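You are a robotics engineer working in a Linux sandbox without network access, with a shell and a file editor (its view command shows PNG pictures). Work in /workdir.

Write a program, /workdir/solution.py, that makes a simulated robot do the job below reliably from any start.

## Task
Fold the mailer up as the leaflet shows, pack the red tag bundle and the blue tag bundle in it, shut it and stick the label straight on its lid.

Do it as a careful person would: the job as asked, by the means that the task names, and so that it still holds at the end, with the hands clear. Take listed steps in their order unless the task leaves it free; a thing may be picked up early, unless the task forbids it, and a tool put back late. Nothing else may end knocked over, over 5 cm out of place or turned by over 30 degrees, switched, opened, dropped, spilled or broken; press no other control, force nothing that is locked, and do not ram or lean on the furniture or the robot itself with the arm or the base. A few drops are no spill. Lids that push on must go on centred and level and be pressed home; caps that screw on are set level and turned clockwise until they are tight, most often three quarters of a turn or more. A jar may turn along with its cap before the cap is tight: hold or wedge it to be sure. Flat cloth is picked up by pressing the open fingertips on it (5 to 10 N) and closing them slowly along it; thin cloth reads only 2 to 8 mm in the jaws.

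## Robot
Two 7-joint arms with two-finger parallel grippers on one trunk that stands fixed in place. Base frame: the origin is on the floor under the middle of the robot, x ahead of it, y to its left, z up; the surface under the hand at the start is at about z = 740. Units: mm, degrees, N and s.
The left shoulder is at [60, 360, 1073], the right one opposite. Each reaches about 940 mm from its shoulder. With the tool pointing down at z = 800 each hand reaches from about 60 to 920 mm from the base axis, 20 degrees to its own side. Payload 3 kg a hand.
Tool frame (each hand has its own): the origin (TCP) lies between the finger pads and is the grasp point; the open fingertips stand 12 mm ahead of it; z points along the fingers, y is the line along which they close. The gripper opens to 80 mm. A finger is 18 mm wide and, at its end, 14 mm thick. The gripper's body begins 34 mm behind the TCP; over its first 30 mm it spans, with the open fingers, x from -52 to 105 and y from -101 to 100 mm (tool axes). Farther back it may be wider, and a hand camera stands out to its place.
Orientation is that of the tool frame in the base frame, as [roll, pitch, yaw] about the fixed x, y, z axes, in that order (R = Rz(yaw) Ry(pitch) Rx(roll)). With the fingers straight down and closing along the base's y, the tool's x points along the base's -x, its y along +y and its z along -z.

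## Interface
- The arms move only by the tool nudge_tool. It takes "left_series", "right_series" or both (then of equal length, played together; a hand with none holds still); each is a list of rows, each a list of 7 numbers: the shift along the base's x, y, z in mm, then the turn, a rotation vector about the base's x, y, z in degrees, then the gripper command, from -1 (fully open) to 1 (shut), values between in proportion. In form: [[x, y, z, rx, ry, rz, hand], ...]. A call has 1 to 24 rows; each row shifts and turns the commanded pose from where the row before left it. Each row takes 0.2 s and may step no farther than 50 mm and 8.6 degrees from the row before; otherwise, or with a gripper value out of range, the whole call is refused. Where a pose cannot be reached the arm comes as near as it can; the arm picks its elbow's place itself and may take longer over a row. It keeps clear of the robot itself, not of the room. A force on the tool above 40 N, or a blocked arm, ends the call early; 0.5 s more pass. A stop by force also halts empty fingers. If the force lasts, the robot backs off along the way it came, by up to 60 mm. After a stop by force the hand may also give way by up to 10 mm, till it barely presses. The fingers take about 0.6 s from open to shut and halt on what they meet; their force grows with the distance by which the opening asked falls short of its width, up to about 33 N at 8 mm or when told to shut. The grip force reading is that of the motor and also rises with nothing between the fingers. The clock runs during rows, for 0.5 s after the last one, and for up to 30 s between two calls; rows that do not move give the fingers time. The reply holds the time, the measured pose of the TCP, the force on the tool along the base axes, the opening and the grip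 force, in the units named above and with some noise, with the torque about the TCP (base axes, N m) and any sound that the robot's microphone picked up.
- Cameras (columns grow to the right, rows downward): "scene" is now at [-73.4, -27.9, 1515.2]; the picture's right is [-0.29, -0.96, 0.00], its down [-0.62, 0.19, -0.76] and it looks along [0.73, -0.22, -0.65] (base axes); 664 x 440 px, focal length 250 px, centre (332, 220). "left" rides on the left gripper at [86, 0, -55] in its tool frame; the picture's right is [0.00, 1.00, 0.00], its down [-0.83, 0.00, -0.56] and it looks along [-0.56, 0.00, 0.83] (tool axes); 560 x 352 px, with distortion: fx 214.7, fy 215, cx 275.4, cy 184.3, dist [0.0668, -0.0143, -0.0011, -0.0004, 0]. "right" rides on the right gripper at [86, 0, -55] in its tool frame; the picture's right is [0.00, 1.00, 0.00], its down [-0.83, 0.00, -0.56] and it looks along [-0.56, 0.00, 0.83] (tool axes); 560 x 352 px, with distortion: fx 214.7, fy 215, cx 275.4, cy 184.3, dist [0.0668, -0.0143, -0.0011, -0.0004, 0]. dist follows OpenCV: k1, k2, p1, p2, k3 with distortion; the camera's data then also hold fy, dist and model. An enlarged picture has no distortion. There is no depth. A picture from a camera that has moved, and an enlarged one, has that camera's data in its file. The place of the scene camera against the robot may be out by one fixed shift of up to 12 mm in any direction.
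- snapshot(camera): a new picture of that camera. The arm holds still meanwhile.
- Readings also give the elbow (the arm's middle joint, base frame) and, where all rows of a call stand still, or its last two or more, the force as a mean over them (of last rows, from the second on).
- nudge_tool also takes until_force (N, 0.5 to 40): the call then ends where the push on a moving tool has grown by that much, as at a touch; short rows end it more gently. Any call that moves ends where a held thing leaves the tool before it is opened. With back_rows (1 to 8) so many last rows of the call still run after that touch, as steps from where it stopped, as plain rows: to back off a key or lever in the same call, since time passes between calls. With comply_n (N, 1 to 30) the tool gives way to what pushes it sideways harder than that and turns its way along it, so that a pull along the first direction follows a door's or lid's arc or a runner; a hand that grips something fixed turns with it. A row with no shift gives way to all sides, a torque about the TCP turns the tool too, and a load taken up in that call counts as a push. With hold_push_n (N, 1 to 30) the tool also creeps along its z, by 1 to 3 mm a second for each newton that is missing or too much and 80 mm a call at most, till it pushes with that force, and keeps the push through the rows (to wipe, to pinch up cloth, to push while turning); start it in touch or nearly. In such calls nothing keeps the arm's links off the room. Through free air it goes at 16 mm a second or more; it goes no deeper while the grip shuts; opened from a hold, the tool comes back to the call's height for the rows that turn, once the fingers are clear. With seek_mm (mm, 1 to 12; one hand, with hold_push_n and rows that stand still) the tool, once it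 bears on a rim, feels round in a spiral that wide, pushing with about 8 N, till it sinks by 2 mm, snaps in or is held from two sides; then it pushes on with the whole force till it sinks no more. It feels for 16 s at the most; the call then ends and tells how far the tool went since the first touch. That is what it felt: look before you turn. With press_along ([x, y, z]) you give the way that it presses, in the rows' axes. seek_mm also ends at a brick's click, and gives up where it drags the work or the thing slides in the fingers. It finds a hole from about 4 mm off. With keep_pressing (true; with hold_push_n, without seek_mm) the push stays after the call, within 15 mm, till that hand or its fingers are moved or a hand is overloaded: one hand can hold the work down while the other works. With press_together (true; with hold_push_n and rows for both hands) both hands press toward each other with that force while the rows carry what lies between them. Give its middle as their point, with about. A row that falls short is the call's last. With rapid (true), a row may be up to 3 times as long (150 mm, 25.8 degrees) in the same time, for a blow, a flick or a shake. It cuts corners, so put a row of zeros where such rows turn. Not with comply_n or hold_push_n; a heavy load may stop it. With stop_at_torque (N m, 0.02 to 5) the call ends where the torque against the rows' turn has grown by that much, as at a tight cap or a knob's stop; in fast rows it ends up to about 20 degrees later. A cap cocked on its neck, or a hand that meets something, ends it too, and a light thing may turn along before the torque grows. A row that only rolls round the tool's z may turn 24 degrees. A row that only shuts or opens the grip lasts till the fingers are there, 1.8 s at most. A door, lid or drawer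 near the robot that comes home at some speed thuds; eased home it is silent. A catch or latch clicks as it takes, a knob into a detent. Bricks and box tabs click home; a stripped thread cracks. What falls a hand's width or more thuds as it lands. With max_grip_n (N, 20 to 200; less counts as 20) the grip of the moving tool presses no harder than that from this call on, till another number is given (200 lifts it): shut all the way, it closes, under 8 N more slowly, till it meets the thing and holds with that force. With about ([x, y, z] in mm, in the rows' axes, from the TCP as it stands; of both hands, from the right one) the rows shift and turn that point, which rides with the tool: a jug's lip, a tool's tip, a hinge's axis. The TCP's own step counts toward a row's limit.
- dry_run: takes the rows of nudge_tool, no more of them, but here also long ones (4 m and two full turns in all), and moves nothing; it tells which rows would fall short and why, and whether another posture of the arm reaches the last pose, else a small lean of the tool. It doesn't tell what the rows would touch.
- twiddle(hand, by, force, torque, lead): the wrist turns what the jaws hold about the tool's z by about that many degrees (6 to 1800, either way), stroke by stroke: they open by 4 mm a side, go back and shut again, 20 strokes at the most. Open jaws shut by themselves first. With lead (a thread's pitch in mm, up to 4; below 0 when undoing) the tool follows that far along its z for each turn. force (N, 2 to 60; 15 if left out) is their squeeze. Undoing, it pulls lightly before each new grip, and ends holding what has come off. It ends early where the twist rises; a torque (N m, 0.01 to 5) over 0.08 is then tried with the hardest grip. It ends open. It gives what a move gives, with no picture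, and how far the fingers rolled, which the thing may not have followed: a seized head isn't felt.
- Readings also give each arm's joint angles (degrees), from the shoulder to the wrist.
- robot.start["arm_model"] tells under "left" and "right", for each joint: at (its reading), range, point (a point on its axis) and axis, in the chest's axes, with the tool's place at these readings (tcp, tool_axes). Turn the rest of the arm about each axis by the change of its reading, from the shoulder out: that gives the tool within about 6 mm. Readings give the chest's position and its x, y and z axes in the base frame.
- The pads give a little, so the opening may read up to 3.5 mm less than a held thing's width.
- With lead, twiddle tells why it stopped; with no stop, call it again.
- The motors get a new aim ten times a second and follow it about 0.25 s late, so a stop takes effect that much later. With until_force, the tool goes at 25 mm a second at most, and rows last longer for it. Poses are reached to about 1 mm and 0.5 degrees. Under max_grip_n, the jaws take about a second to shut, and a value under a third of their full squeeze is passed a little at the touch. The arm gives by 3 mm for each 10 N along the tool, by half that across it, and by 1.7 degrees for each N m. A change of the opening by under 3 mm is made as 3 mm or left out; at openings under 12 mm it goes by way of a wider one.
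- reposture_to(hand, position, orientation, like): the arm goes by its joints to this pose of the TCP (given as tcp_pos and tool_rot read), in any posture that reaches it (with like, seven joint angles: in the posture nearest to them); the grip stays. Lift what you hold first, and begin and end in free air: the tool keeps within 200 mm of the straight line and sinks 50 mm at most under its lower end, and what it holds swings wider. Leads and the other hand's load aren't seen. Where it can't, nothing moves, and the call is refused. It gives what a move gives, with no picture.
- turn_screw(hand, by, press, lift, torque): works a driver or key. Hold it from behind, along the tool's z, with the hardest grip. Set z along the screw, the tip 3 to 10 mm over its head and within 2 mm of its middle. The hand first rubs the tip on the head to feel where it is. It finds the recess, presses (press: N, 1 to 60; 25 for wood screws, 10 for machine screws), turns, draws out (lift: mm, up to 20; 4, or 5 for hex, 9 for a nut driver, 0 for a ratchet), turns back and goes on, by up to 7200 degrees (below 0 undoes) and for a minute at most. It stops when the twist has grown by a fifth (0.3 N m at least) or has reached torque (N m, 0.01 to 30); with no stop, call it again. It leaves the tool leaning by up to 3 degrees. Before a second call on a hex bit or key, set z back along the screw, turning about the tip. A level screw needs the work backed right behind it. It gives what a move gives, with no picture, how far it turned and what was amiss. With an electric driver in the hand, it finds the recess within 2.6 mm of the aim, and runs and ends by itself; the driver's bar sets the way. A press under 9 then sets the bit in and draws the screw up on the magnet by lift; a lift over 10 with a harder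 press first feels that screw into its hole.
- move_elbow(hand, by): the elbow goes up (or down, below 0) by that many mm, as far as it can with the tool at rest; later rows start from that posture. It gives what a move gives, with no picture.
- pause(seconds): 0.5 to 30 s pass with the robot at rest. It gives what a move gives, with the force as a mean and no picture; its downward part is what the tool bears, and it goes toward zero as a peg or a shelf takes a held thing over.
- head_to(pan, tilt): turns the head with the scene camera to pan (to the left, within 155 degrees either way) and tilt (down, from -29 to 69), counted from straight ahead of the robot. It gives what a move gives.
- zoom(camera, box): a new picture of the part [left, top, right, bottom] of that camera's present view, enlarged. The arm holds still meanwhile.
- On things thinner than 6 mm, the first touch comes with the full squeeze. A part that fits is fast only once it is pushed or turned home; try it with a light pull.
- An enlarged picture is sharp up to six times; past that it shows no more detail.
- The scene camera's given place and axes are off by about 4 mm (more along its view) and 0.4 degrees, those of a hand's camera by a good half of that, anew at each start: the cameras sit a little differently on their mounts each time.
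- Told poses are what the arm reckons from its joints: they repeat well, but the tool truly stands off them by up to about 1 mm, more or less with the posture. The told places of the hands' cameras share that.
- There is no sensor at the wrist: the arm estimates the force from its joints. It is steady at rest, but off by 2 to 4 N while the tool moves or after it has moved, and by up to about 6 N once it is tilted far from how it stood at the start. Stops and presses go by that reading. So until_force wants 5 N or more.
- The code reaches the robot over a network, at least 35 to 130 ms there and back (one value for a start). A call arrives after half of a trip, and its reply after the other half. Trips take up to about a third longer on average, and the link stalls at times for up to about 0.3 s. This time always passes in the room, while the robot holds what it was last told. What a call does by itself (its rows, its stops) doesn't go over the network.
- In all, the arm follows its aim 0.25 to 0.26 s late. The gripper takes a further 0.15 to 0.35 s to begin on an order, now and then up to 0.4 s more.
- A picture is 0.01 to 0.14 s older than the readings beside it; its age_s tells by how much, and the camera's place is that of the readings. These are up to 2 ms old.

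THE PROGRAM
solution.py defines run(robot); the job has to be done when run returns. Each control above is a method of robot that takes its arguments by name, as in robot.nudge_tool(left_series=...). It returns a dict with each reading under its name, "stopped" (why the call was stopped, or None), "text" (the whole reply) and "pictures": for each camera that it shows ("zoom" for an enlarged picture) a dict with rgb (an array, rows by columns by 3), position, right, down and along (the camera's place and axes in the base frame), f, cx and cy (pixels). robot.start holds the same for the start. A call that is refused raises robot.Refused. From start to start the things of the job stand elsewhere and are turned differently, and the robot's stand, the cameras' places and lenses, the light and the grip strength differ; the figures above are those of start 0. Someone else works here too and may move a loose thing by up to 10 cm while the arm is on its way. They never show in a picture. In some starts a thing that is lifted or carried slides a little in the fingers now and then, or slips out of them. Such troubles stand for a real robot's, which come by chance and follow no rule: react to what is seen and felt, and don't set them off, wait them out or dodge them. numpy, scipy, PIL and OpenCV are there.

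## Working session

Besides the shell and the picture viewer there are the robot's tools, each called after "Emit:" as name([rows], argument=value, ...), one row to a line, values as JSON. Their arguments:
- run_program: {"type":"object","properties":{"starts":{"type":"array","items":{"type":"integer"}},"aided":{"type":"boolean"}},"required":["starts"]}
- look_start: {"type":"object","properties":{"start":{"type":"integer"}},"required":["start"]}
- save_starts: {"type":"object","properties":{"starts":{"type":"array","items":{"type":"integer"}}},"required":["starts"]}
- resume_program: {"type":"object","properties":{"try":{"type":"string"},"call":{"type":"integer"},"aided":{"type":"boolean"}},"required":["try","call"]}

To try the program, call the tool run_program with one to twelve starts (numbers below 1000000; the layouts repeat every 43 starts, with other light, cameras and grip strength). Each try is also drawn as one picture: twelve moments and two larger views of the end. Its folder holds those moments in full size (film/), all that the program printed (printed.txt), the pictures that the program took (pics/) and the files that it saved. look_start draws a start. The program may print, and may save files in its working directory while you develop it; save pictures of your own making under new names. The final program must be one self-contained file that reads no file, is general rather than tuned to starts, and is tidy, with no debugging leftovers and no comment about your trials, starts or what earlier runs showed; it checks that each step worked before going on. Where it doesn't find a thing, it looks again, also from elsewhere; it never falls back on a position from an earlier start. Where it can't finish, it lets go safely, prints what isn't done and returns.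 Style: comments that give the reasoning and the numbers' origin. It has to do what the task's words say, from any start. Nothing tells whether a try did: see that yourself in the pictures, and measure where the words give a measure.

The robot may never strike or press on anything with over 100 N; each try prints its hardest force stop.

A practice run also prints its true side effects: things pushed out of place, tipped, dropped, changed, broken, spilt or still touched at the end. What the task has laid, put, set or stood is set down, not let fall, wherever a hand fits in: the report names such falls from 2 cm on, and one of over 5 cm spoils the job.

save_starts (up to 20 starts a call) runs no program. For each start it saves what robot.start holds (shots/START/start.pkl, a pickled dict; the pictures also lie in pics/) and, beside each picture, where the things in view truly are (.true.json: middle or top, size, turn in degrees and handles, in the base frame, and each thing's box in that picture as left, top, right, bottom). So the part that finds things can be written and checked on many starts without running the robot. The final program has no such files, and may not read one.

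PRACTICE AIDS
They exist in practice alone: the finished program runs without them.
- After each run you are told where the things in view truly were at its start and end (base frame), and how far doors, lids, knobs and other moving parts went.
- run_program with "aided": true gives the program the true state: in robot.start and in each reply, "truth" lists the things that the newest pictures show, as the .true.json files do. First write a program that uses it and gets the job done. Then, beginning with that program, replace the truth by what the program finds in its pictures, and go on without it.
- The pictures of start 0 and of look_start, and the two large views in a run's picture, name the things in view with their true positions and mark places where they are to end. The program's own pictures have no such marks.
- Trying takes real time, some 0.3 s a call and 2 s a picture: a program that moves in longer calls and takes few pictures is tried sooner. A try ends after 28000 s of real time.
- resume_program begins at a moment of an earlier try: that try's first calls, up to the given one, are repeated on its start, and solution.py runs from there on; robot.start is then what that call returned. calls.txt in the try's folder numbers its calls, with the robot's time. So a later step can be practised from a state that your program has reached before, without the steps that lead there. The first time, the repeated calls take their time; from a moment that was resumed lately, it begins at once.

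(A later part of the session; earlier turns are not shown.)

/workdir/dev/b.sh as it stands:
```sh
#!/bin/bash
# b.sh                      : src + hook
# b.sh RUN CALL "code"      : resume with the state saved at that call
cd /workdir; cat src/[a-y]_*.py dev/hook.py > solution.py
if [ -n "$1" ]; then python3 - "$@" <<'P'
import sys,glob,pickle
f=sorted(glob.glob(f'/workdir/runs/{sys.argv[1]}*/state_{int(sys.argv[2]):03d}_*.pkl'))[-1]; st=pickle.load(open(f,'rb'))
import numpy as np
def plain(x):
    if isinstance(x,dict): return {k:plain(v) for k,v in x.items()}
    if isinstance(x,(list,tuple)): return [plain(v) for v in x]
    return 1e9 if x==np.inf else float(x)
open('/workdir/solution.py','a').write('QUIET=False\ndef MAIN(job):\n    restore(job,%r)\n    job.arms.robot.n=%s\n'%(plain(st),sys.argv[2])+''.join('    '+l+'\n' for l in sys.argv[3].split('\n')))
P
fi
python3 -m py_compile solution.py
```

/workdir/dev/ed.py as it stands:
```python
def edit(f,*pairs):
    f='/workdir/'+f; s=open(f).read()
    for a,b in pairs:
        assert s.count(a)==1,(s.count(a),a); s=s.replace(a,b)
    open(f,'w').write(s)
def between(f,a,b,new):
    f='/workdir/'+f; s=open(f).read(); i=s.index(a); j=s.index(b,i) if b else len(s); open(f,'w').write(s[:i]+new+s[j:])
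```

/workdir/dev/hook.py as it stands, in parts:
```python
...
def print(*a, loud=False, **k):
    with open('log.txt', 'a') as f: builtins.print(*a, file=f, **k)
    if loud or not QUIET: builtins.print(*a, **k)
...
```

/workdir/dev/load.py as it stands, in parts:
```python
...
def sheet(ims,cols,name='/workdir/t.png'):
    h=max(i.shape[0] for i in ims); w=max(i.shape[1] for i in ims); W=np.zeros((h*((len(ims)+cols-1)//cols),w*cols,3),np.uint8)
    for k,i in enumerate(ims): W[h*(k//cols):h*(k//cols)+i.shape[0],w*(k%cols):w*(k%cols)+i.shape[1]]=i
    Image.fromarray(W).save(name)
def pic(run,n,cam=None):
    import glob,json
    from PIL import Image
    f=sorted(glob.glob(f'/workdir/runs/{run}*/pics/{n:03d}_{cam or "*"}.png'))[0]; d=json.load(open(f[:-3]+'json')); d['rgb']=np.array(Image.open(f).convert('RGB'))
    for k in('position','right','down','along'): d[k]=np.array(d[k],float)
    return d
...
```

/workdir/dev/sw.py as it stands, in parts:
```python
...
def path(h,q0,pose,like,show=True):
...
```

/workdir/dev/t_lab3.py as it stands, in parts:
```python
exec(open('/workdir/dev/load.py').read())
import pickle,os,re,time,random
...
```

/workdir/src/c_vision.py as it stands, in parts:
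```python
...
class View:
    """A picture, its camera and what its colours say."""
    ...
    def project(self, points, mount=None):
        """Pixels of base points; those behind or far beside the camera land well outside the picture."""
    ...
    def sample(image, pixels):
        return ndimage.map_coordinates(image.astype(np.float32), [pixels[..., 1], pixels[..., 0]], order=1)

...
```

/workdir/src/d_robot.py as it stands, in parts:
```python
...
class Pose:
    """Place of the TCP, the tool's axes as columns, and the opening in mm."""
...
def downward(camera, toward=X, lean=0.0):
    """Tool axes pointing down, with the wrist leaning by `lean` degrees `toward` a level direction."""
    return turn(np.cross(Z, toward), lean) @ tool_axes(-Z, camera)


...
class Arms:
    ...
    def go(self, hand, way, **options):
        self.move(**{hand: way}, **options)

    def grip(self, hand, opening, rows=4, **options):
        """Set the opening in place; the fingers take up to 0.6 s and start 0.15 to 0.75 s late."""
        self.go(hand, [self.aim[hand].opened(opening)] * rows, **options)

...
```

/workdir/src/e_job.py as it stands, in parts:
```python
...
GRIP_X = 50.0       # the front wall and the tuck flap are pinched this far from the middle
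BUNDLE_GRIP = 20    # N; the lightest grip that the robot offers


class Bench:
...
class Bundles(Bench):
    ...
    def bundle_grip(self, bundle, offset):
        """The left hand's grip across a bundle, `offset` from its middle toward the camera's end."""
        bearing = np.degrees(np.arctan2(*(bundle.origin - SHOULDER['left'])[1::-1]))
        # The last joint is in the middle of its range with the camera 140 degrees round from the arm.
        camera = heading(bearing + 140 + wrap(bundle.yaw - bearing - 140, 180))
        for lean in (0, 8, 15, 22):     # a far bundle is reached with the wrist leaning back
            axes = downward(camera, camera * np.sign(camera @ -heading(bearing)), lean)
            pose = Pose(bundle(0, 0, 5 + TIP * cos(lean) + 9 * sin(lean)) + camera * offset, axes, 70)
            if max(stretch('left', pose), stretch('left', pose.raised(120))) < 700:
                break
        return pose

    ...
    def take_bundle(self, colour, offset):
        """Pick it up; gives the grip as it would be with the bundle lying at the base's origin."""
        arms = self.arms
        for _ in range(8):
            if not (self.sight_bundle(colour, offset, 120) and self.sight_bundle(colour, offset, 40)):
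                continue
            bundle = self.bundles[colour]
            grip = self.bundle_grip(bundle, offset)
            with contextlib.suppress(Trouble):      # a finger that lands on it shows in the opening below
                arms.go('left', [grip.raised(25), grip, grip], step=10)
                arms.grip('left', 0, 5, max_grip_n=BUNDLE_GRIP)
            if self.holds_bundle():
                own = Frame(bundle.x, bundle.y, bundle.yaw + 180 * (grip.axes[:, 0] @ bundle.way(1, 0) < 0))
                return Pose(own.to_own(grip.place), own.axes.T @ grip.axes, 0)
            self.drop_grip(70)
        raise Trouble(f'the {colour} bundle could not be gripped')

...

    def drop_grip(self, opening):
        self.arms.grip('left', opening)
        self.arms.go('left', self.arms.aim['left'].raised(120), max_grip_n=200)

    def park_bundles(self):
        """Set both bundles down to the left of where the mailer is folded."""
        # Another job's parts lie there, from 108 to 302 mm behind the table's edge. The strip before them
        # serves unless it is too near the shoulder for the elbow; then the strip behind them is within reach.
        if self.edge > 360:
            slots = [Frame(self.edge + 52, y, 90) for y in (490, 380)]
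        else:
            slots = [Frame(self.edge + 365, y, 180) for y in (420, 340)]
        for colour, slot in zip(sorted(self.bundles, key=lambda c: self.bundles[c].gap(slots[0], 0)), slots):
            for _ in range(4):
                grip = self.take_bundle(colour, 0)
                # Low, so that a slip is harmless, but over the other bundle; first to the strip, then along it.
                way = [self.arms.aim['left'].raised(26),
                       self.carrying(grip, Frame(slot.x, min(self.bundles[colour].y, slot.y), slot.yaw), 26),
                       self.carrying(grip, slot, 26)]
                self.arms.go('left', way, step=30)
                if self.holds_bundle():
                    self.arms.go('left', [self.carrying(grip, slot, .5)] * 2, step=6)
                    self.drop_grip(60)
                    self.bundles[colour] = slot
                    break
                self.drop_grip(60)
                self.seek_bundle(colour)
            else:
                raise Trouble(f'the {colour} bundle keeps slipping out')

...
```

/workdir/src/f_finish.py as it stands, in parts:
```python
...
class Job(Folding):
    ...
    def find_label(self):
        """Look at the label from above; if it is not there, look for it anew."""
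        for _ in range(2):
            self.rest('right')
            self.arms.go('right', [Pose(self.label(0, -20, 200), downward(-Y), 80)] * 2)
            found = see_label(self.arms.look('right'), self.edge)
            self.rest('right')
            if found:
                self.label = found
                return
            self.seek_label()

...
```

```bash
cd /workdir; cat > /tmp/a.py <<'E'
exec(open('/workdir/dev/load.py').read())
import os
R='208_start153'
ns=[int(os.path.basename(f)[:3]) for f in sorted(glob.glob(f'/workdir/runs/{R}/pics/*_left.png'))]
print(ns)
ims=[]
for n in ns:
    v=View(pic(R,n,'left'))
    g=np.stack(np.meshgrid(np.arange(760,500,-1.5),np.arange(580,400,-1.5),indexing='ij'),-1); g=np.dstack([g,np.full(g.shape[:2],762.)])
    p=v.project(g)
    if ((p[...,0]>0)&(p[...,0]<560)&(p[...,1]>0)&(p[...,1]<352)).mean()<.7: continue
    im=np.dstack([v.sample(v.data['rgb'][...,c],p) for c in range(3)]).astype(np.uint8).copy()
    cv2.putText(im,str(n),(2,12),0,.45,(255,255,255)); ims.append(im)
sheet(ims,10)
E
python3 /tmp/a.py
```

```text
[0, 10, 14, 16, 27, 29, 40, 53, 61, 69, 73, 81, 88, 97, 104, 112, 120, 122, 134, 154, 239, 254, 264, 274, 281, 292, 324, 326, 336, 344, 347, 349, 359, 367, 395]
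```

View /workdir/t.png

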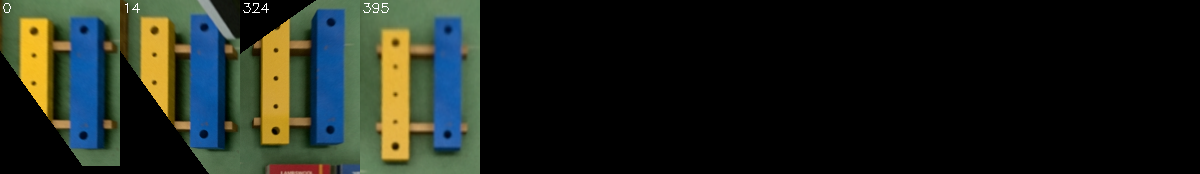

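```bash
cd /workdir; cat > /tmp/e.py <<'E'
exec(open('/workdir/dev/ed.py').read())
edit('src/e_job.py',("""BUNDLE_GRIP = 20    # N; the lightest grip that the robot offers
""","""BUNDLE_GRIP = 20    # N; the lightest grip that the robot offers
BUNDLE_OPENING = 56     # 8 mm to spare on either side; any wider, and a finger would reach the parts behind the slots
"""),("+ camera * offset, axes, 70)","+ camera * offset, axes, BUNDLE_OPENING)"),("self.drop_grip(70)","self.drop_grip()"),
("""    def drop_grip(self, opening):
        self.arms.grip('left', opening)""","""    def drop_grip(self):
        self.arms.grip('left', BUNDLE_OPENING)"""),("""                    self.drop_grip(60)
                    self.bundles""","""                    self.drop_grip()
                    self.bundles"""),("""                self.drop_grip(60)
""","""                self.drop_grip()
"""),("self.edge + 52, y, 90","self.edge + 46, y, 90"))
edit('src/f_finish.py',("""            self.arms.go('right', [Pose(self.label(0, -20, 200), downward(-Y), 80)] * 2)
""","""            # The room's wall may be 125 mm from the label, so the hand stays within the feeder's own outline.
            self.arms.go('right', [Pose(self.label(0, 0, 200) + 45 * Y, downward(-Y, Y, 15), 80)] * 2)
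"""))
E
python3 /tmp/e.py; dev/b.sh 208_start135 352 "arms=job.arms
shown = Pose((max(430, job.edge + 70), -130, TABLE + 200), downward(-X, -Y, 40), 0)
def st(t): print(t,arms.pose('right').place.round(),np.round(arms.reply['right_joint angles']),np.round(arms.reply['right_elbow']),'w',arms.opening('right'))
st('0')
for k in range(4):
    arms.go('right',arms.aim['right'].shifted(np.array([40,50,25])))
    st(k)
    if arms.try_swing('right',shown,AT_REST): st('ok'); break
go_on(job,'stick_label')
summary(job)"
```

```text
(no output)
```

Emit:
resume_program(try="runs/208_start135", call=352, aided=true)

```text
start 135: the program ran to its end; ended at 702 s after 28 calls; force stops 2, the hardest at 40 N; side effects: order label is still touched; picture: runs/209_start135/film.png
truly, at the start (base frame, mm): mailer middle [514.0, -87.0, 741.0], turned 114.0 degrees; red tag bundle middle [412.0, 218.0, 748.0], turned 177.0 degrees; mailer inside top [510.0, -89.0, 743.0], turned 114.0 degrees; blue tag bundle middle [592.0, 102.0, 748.0], turned 129.0 degrees; label middle [405.0, -515.0, 815.0], turned -73.0 degrees; label feeder middle [444.0, -503.0, 777.0], turned -73.0 degrees; mailer left inner wall middle [588.0, -251.0, 741.0], turned to 0.0 degrees (shut 90.0, open 0.0); mailer left wall top middle [575.0, -223.0, 741.0], turned to 0.0 degrees (shut 90.0, open 0.0); mailer left back ear middle [485.0, -219.0, 741.0], turned to 0.0 degrees (shut 90.0, open 0.0); mailer left outer wall middle [562.0, -194.0, 741.0], turned to -0.0 degrees (shut 90.0, open 0.0); mailer right inner wall middle [440.0, 77.0, 741.0], turned to 0.0 degrees (shut 90.0, open 0.0); mailer right wall top middle [453.0, 49.0, 741.0], turned to 0.0 degrees (shut 90.0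, open 0.0); mailer right outer wall middle [466.0, 20.0, 741.0], turned to -0.0 degrees (shut 90.0, open 0.0); mailer right front ear middle [544.0, 45.0, 741.0], turned to -0.0 degrees (shut 90.0, open 0.0); mailer left lid wing middle [405.0, -243.0, 741.0], turned to 0.0 degrees (shut 90.0, open 0.0); mailer right back ear middle [396.0, -21.0, 741.0], turned to 0.0 degrees (shut 90.0, open 0.0)
truly, at the end (base frame, mm): label middle [556.0, -319.0, 968.0], turned -72.0 degrees; hole punch middle [480.0, 570.0, 770.0], turned -90.0 degrees; hole punch middle [435.0, 570.0, 770.0], turned -90.0 degrees; hole punch middle [525.0, 570.0, 770.0], turned -90.0 degrees; stripper plate middle [490.0, 475.0, 756.0], turned 0.0 degrees; stop pin middle [570.0, 570.0, 788.0], turned -90.0 degrees; mailer right wall top middle [537.0, -137.0, 799.0], turned to 90.2 degrees (shut 90.0, open 0.0); head plate middle [490.0, 397.0, 758.0], turned 0.0 degrees; plate rest middle [490.0, 436.0, 746.0], turned -90.0 degrees; punch block middle [525.0, 570.0, 762.0], turned -90.0 degrees; stop pin middle [615.0, 570.0, 788.0], turned -90.0 degrees; mailer right outer wall middle [536.0, -140.0, 770.0], turned to 89.5 degrees (shut 90.0, open 0.0); label feeder middle [444.0, -503.0, 777.0], turned -73.0 degrees; mailer lid middle [567.0, -57.0, 796.0], turned to 91.5 degrees (shut 90.0, open 0.0); mailer back wall middle [617.0, -75.0, 770.0], turned to 91.0 degrees (shut 90.0, open 0.0); mailer front wall middle [515.0, -39.0, 770.0], turned to 89.4 degrees (shut 90.0, open 0.0)
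truly, parts that move: mailer left inner wall turns from 90 (shut) to 0 (open) degrees: 0 at the start, -1.8 to 108.5 on the way, 90.2 at the end; mailer left wall top turns from 90 (shut) to 0 (open) degrees: 0 at the start, -2.2 to 99.5 on the way, 89.1 at the end; mailer left back ear turns from 90 (shut) to 0 (open) degrees: 0 at the start, -1.1 to 129.7 on the way, 89.5 at the end; mailer left outer wall turns from 90 (shut) to 0 (open) degrees: -0 at the start, -5.1 to 90.4 on the way, 89.5 at the end; mailer right inner wall turns from 90 (shut) to 0 (open) degrees: 0 at the start, -1.5 to 101.6 on the way, 89.1 at the end; mailer right wall top turns from 90 (shut) to 0 (open) degrees: 0 at the start, -1.9 to 98.7 on the way, 90.2 at the end; mailer right outer wall turns from 90 (shut) to 0 (open) degrees: -0 at the start, -4.8 to 90.4 on the way, 89.5 at the end; mailer right front ear turns from 90 (shut) to 0 (open) degrees: -0 at the start, -62.4 to 149.5 on the way, 89.5 at the end
0 [ 378. -522.  906.] [ -71.  -24.   55.  166. -154.   18.   46.] [  96. -258. 1381.] w 0.4
0 [ 418. -472.  931.] [ -71.  -32.   63.  161. -137.    8.   38.] [  85. -207. 1361.] w 0.4
   refused 353 it found no way there; nothing moved
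   refused 353 it found no way there; nothing moved
   refused 353 it found no way there; nothing moved
1 [ 458. -423.  955.] [ -76.  -46.   72.  154. -123.   -6.   35.] [  85. -138. 1311.] w 0.4
   refused 354 it found no way there; nothing moved
   refused 354 it found no way there; nothing moved
   refused 354 it found no way there; nothing moved
2 [ 497. -373.  981.] [ -82.  -65.   77.  143. -118.  -25.   42.] [  99.  -74. 1225.] w 0.4
   refused 355 it found no way there; nothing moved
   refused 355 it found no way there; nothing moved
   refused 355 it found no way there; nothing moved
3 [ 537. -323. 1007.] [ -86.  -66.   81.  127. -134.  -33.   64.] [ 119.  -70. 1210.] w 0.4
   refused 356 it found no way there; nothing moved
   refused 356 it found no way there; nothing moved
   refused 356 it found no way there; nothing moved
   refused 356 it found no way there; nothing moved
   refused 356 it found no way there; nothing moved
   refused 356 it found no way there; nothing moved
   refused 356 it found no way there; nothing moved
   refused 356 it found no way there; nothing moved
   refused 356 it found no way there; nothing moved
   refused 356 it found no way there; nothing moved
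   refused 356 it found no way there; nothing moved
   refused 356 it found no way there; nothing moved
TROUBLE 356 the right arm finds no way to its next place [('go_on', 1875), ('stick_label', 1699), ('bring_label', 1685), ('sight_label', 1668), ('swing_to', 644)]
left [-463.5 -270.   290.4] [0.8 0.8 0.8] 75.8 [-17. -18.   2. 145.   1.  53. -16.]
right [259.5  63.2 266.6] [-0.3 -1.5 -1.4] 0.4 [ -86.  -66.   81.  127. -134.  -33.   64.]
RBE=90 RIW=89 RLW=89 ROW=90 RWT=90
FW=89 LLW=89 LWT=89 L=92
BW=91 FW=89 L=92 ROW=90 RWT=90
```

```bash
cd /workdir; cat dev/kin.py; cat dev/sw.py | head -60; grep -h "take_label q" runs/*/log.txt | sed 's/.*q//' | sort -u | head -60
```

```text
class Arm:
    def __init__(s,m):
        s.at=np.array(m['at']); s.lim=np.array(m['range']); s.pt=np.array(m['point'])+[0,0,1073]; s.ax=np.array(m['axis']); s.ax/=np.linalg.norm(s.ax,axis=1)[:,None]
        s.tcp=np.array(m['tcp'])+[0,0,1073]; s.R0=np.array(m['tool_axes']).T
    def fk(s,q):
        R=np.eye(3); t=np.zeros(3); P=[]; A=[]
        for p,a,d in zip(s.pt,s.ax,np.radians(q-s.at)):
            P.append(R@p+t); A.append(R@a)
            K=np.array([[0,-a[2],a[1]],[a[2],0,-a[0]],[-a[1],a[0],0]]); Q=np.eye(3)+np.sin(d)*K+(1-np.cos(d))*K@K
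            t=t+R@(p-Q@p); R=R@Q
        return R@s.tcp+t,R@s.R0,np.array(P),np.array(A)
    def ik(s,q,p,R,pull=None,n=60):
        q=np.array(q,float)
        for _ in range(n):
            p0,R0,P,A=s.fk(q); e=np.r_[(p-p0)/300,Rot.from_matrix(R@R0.T).as_rotvec()]
            J=np.vstack([np.cross(A,p0-P).T/300,A.T]); Ji=J.T@np.linalg.inv(J@J.T+1e-4*np.eye(6))
            dq=Ji@e
            if pull is not None: dq+=(np.eye(7)-Ji@J)@np.radians(pull-q)*.3
            dq*=min(1,.2/max(abs(dq).max(),1e-9)); q=np.clip(q+np.degrees(dq),*s.lim.T)
            if abs(dq).max()<2e-4: break
        return q,np.linalg.norm(e)*300
    def follow(s,q,poses,step=30,turn=6):
        p0,R0,_,_=s.fk(q); out=[]
        for p,R,*_ in poses:
            v=Rot.from_matrix(R@R0.T).as_rotvec(); n=max(1,math.ceil(np.linalg.norm(p-p0)/step),math.ceil(np.degrees(np.linalg.norm(v))/turn))
            for k in range(1,n+1): q,e=s.ik(q,p0+(p-p0)*k/n,Rot.from_rotvec(v*k/n).as_matrix()@R0)
            p0,R0=p,R; out.append((q,e))
        return out
import sys,pickle,glob
exec(open('/workdir/dev/fake.py').read())
exec(''.join(open(f).read() for f in sorted(glob.glob('/workdir/src/[a-y]_*.py'))))
np.set_printoptions(precision=1, suppress=True, linewidth=160)
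def path(h,q0,pose,like,show=True):
    A=ARM[h]; like=np.array(like,float); q,e=A.ik(like,pose.place,pose.axes,pull=like,n=300); q0=np.array(q0,float)
    p0=A.fk(q0)[0]; d=pose.place-p0; off=sink=0
    for t in np.linspace(0,1,21):
        p=A.fk(q0+(q-q0)*t)[0]; s=np.clip((p-p0)@d/(d@d+1e-9),0,1)
        off=max(off,np.linalg.norm(p-p0-d*s)); sink=max(sink,min(p0[2],pose.place[2])-p[2])
    if show: print('goal q',q.round(),'e %.1f off %.0f sink %.0f'%(e,off,sink))
    return q,off,sink
 [  -1.    7.   -4.  142. -115.   32.    4.]
 [  -2.   12.   -4.  134. -119.   27.    2.]
 [  -3.   23.    1.  118. -120.   21.   -4.]
 [  -5.  -12.  -19.  164. -154.   27.   20.] elbow (-456, 355)
 [  0.  -5.   3. 158. -98.  42.   5.]
 [  0.  -7.   8. 158. -96.  31.  24.]
 [  0.  -7.   8. 158. -96.  31.  25.]
 [  1.  -7.   7. 158. -96.  31.  25.]
 [ -1.  -5.   4. 158. -99.  42.   5.]
 [ -1.  40.   8.  90. -60.  75. -11.]
 [ -10.    7.   11.  143. -122.   31.    5.]
 [ -14.    6.    1.  141. -146.   22.   17.]
 [ -14.   -5.   -2.  156. -107.   26.   25.]
 [ -17.   11.    4.  135. -135.   24.    9.]
 [ -18.    7.   19.  143. -121.   31.    4.]
 [ -2.  40.  10.  90. -61.  76. -10.]
 [ -22.  -12.   -2.  164. -156.   25.   25.] elbow (-456, 348)
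 [ -25.   16.   16.  130. -106.   22.   12.]
 [ -26.    7.   27.  143. -121.   33.    4.] elbow (-431, 297)
 [ -3.  40.  11.  91. -61.  76. -10.]
 [ -3.  41.  10.  90. -61.  76. -10.]
 [ -35.   18.   44.  133. -107.   31.   11.]
 [ -4.  40.  11.  90. -61.  77. -10.]
 [ -57.    8.   35.  142. -136.   27.    8.] elbow (-489, 317)
 [ -58.    8.   36.  142. -136.   27.    7.] elbow (-490, 348)
 [ -6.  33.  14. 109. -85.  69. -10.]
 [ -71.  -24.   55.  166. -154.   18.   46.]
 [ -72.  -24.   55.  165. -154.   18.   46.]
 [ -9.  13.  -1. 131. 129.  12. 112.]
 [ -90.  -12.   71.  151. -164.   10.   71.] elbow (-506, 359)
 [ 16.  -9.   0. 162. -67.  59.   8.]
 [ 28. -16. -54. 158. 142.  10.  80.]
 [ 43.  15. -47. 135. 152.  10. 108.]
 [ 46.  12. -42. 136. 151.  10. 104.]
 [ 78.  15. -80. 145. 162.  12. 103.]
 [-11.  12.  19. 134. -69.  49.  -1.]
 [-11.  19.  25. 127. -68.  68.   1.]
 [-11.  36.  -7. 112. -21. -13. -91.]
 [-12.  12.  19. 134. -68.  49.  -1.]
 [-13.  19.  26. 127. -68.  69.   1.]
 [-13.  19.  27. 127. -68.  70.   1.]
 [-16. -14.  -9. 163. 149.  14.  87.]
 [-17. -14.  -9. 163. 149.  14.  87.]
 [-24.  28.  26. 115. -83.  47.   8.]
 [-26.  14.  16. 131. -91.  32.  12.]
 [-26.  16.  17. 130. -92.  33.  12.]
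 [-27.  15.  18. 131. -92.  33.  12.]
 [-27.  16.  18. 130. -93.  32.  13.]
 [-27.  21.  40. 127. -79.  54.  18.]
 [-39.  10.  45. 141. -89.  41.  19.]
 [-42.   8.  47. 143. -96.  35.  18.]
 [-48.   8.  45. 143. -99.  33.  18.] elbow (-447, 312)
```

```bash
cd /workdir; wc -l src/*; cat src/d_robot.py
```

```text
   76 src/a_geometry.py
  100 src/b_card.py
  281 src/c_vision.py
  243 src/d_robot.py
  799 src/e_job.py
  271 src/f_finish.py
 1770 total
# ------------------------------------------------------------------ moving

HANDS = ('left', 'right')
TIP = 12.4          # fingertips ahead of the TCP
PALM = 34.0         # the gripper's body behind the TCP
FINGER = 14.0       # a fingertip's thickness
ELBOW_ROOM = 420.0  # a wall may stand 570 mm to the side, and the elbow takes up 120 mm
SHOULDER = {'left': np.array([60, 360, 1073.]), 'right': np.array([60, -360, 1073.])}
# Joint angles that lead reposture_to into the wanted posture. The arms are mirror images, so one set serves
# both. All such sets come from the arm model, chosen to keep the joints off their limits.
AT_REST = (-12, -10, 0, 140, 0, 50, -12)
AT_TUCK = (21, 15, 2, 124, 38, 26, -82)
AT_ANCHOR = (-5, 46, 29, 105, 35, 40, -119)


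class Pose:
    """Place of the TCP, the tool's axes as columns, and the opening in mm."""

    def __init__(self, place, axes, opening):
        self.place, self.axes, self.opening = np.asarray(place, float), axes, opening

    def shifted(self, shift):
        return Pose(self.place + shift, self.axes, self.opening)

    def raised(self, height):
        return self.shifted(Z * height)

    def backed(self, distance):
        return self.shifted(-self.axes[:, 2] * distance)

    def opened(self, opening):
        return Pose(self.place, self.axes, opening)

    def turned(self, point, axis, deg):
        rotation = turn(axis, deg)
        return Pose(point + rotation @ (self.place - point), rotation @ self.axes, self.opening)


def tool_axes(pointing, camera):
    """The fingers point along `pointing`, and the hand's camera stands out toward `camera`."""
    z = pointing / np.linalg.norm(pointing)
    x = camera - z * (camera @ z)
    x /= np.linalg.norm(x)
    return np.column_stack([x, np.cross(z, x), z])


def downward(camera, toward=X, lean=0.0):
    """Tool axes pointing down, with the wrist leaning by `lean` degrees `toward` a level direction."""
    return turn(np.cross(Z, toward), lean) @ tool_axes(-Z, camera)


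def at_rest(hand, height):
    """Beside the place where the mailer is folded."""
    return Pose((470, 470 if hand == 'left' else -370, TABLE + height), downward(-X), 80)


def stretch(hand, pose):
    """Shoulder to wrist, from the arm model: the wrist is 207 behind the TCP and 88 aside; 719 is full stretch."""
    wrist = pose.backed(207).place - SHOULDER[hand]
    along = wrist @ pose.axes[:, 2]
    return np.hypot(along, np.sqrt(wrist @ wrist - along ** 2) - 88)


class Section:
    """An upright plane across a crease, in which a hand folds: u runs along `way`, h up from `origin`.

    The jaws close in that plane. `roll` leans the wrist toward +u, `pitch` toward the camera's side.
    """

    def __init__(self, origin, way, camera):
        self.origin, self.way, self.camera = origin, way, camera

    def pose(self, u, h, roll, opening, across=0.0, ahead=0.0, pitch=0.0):
        """The point of the tool `across` toward +u and `ahead` of the TCP comes to (u, h)."""
        rolled = turn(np.cross(Z, self.way), roll)
        place = self.origin + self.way * u + Z * h - rolled @ (self.way * across - Z * ahead)
        return Pose(place, rolled @ downward(self.camera, self.camera, pitch), opening)

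    def arc(self, radius, fold, *rest, **options):
        """The same for a point on a flap that lay toward -u and is folded up by `fold`."""
        return self.pose(-radius * cos(fold), HALF_CARD + radius * sin(fold), *rest, **options)


class Arms:
    """The robot's controls, with poses in place of rows."""

    def __init__(self, robot):
        self.robot, self.reply, self.heard = robot, robot.start, ''
        self.aim = {hand: self.pose(hand) for hand in HANDS}
        self.model = robot.start.get('arm_model')
        self.mounts = {camera: np.zeros(6) for camera in (*HANDS, 'scene')}

    def pose(self, hand):
        axes = Rotation.from_euler('xyz', self.reply[hand + '_tool_rot'], degrees=True).as_matrix()
        return Pose(self.reply[hand + '_tcp_pos'], axes, self.opening(hand))

    def opening(self, hand):
        return self.reply[hand + '_gripper_width']

    def force(self, hand):
        return np.array(self.reply[hand + '_wrist_force'])

    def sync(self, *hands):
        """Rows count from the robot's own aim, which drifts from ours; at rest in free air it is the pose."""
        for hand in hands:
            self.aim[hand] = self.pose(hand).opened(self.aim[hand].opening)

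    def call(self, control, **arguments):
        self.reply = getattr(self.robot, control)(**arguments)
        self.heard += ''.join(line for line in self.reply['text'].splitlines() if 'heard' in line)
        return self.reply

    def split(self, ways, step, swing):
        """For each hand, its aim and the poses from there on, all hands in step."""
        series = {hand: [self.aim[hand]] for hand in ways}
        for k in range(max(map(len, ways.values()))):
            legs = {hand: (series[hand][-1], way[min(k, len(way) - 1)]) for hand, way in ways.items()}
            count = max(1, *(math.ceil(max(np.linalg.norm(row[:3]) / step, np.linalg.norm(row[3:6]) / swing) - 1e-6)
                             for row in (self.row(*leg) for leg in legs.values())))
            for hand, (a, b) in legs.items():
                row = np.array(self.row(a, b))
                series[hand] += [Pose(a.place + row[:3] * t,
                                      Rotation.from_rotvec(np.radians(row[3:6]) * t).as_matrix() @ a.axes, b.opening)
                                 for t in np.arange(1, count + 1) / count]
        return series

    @staticmethod
    def row(a, b):
        rotation = np.degrees(Rotation.from_matrix(b.axes @ a.axes.T).as_rotvec())
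        return [*map(float, b.place - a.place), *map(float, rotation), float(np.clip(1 - b.opening / 40, -1, 1))]

    def move(self, left=None, right=None, step=40.0, swing=8.0, **options):
        """Take one hand or both through a pose or a list of poses; `step` and `swing` limit each 0.2 s."""
        ways = {hand: way if isinstance(way, list) else [way]
                for hand, way in zip(HANDS, (left, right)) if way is not None}
        jolts = 0
        for _ in range(8):
            series = self.split(ways, step, swing)
            for first in range(0, len(series[next(iter(ways))]) - 1, 24):
                part = {hand: poses[first:first + 25] for hand, poses in series.items()}
                reply = self.call('nudge_tool', **options, **{
                    hand + '_series': list(map(self.row, poses, poses[1:])) for hand, poses in part.items()})
                self.aim.update({hand: poses[-1] for hand, poses in part.items()})
                if reply['stopped'] or 'out of reach' in reply['text']:
                    break
            else:
                return
            # A stop takes the press off a hand that holds the work down, so that hand has to press anew.
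            pressing = {hand: [self.aim[hand]] for hand in HANDS if hand not in ways
                        and np.linalg.norm(self.aim[hand].place - self.pose(hand).place) > 2.5}
            self.sync(*HANDS)
            # A flap that slides off both fingers counts as a lost load, and card that catches for a moment as
            # an overload. Neither harms, so go on from the nearest row; the steps check their grips themselves.
            jolts += 'left the tool' not in reply['text']
            if jolts > 2 or not reply['stopped']:
                raise Trouble(f"the {' and '.join(ways)} hand stopped: {reply['stopped'] or 'out of reach'}")
            if 'blocked' in reply['stopped'] and reply['right_elbow'][1] < -ELBOW_ROOM:
                self.call('move_elbow', hand='right', by=40)        # raised, it comes in from the wall
            done = np.argmin(sum(np.linalg.norm([self.row(self.pose(hand), pose.opened(40)) for pose in poses], axis=1)
                                 for hand, poses in part.items()))
            ways = {hand: poses[first + done:] + poses[-1:] for hand, poses in series.items()} | pressing
        raise Trouble('the moves kept ending early')

    def go(self, hand, way, **options):
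        self.move(**{hand: way}, **options)

    def grip(self, hand, opening, rows=4, **options):
        """Set the opening in place; the fingers take up to 0.6 s and start 0.15 to 0.75 s late."""
        self.go(hand, [self.aim[hand].opened(opening)] * rows, **options)

    def feel(self, hand, pose):
        """Go straight toward a pose until the push has grown by 8 N, twice what the reading may be off."""
        poses = self.split({hand: [pose]}, max(5, np.linalg.norm(pose.place - self.aim[hand].place) / 24), 8)[hand]
        self.call('nudge_tool', until_force=8, **{hand + '_series': list(map(self.row, poses, poses[1:]))})
        self.sync(hand)

    def settle(self, hand, pose, **options):
        """Come to a pose in free air within a millimetre."""
        self.go(hand, [pose] * 2, **options)
        self.sync(hand)

    def swing_to(self, hand, pose, like):
        """Go by the joints, into the posture nearest to `like` (seven angles); if need be, by way of the rest."""
        if not (self.try_swing(hand, pose, like) or any(
                self.try_swing(hand, at_rest(hand, height), AT_REST) and self.try_swing(hand, pose, like)
                for height in (290, 460))):
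            raise Trouble(f'the {hand} arm finds no way to its next place')

    def try_swing(self, hand, pose, like):
        # A swing that would dip by over 50 mm is refused, and one that ends higher dips less.
        orientation = Rotation.from_matrix(pose.axes).as_euler('xyz', degrees=True).tolist()
        for height in (0, 90, 200):
            try:
                reply = self.call('reposture_to', hand=hand, position=pose.raised(height).place.tolist(),
                                  orientation=orientation, like=list(map(float, like)))
            except self.robot.Refused:
                continue
            self.sync(hand)
            if reply['stopped']:
                raise Trouble(f"the {hand} arm stopped: {reply['stopped']}")
            if height:
                self.go(hand, pose.opened(self.aim[hand].opening))
            return True
        return False

    def roomy_posture(self, hand, pose):
        """Joint angles for a pose that points outward, with all joints off their ends and the elbow in."""
        model = self.model[hand]
        low, high = np.array(model['range'], float).T
        room = max(ELBOW_ROOM, abs(pose.place[1]) - 40) - 50       # the elbow drifts out as the hand goes down
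        low[5] = 10     # below this the hand folds against the forearm, and the wrist has to spin for the least move

        def misses(angles):
            tool = Pose(model['tcp'], np.transpose(model['tool_axes']), 0)
            for point, axis, angle in reversed(list(zip(model['point'], model['axis'], angles - model['at']))):
                tool = tool.turned(np.array(point), axis, angle)
            elbow = Pose(model['point'][3], np.eye(3), 0)
            for k in (2, 1, 0):
                elbow = elbow.turned(np.array(model['point'][k]), model['axis'][k], angles[k] - model['at'][k])
            return np.r_[self.row(tool.shifted(self.reply['chest position']), pose)[:6],
                         15 / (np.minimum(angles - low, high - angles) + 3),
                         max(abs(elbow.place[1]) - room, 0) / 15]

        fits = [optimize.least_squares(misses, (-q3, 15, q3, 140, -100, 45, 20), bounds=(low, high), max_nfev=40)
                for q3 in (-20, 40)]
        return min(fits, key=lambda fit: fit.cost).x

    def wait(self, seconds):
        self.call('pause', seconds=seconds)

    def look(self, camera):
        return View(self.robot.snapshot(camera=camera)['pictures'][camera], self.mounts[camera])

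    def zoom(self, view, centre, radius):
        """The scene camera's picture of that much round a point; `view` is a whole one from that camera."""
        middle = view.project(centre)
        half = min(radius * view.data['f'] / np.linalg.norm(centre - view.data['position']), view.width / 2 - 1)
        half = half * np.array([1, view.height / view.width])
        middle = np.clip(middle, half, (view.width - 1, view.height - 1) - half)
        box = [int(v) for v in (*(middle - half), *(middle + half))]
        return View(self.robot.zoom(camera='scene', box=box)['pictures']['zoom'])
```

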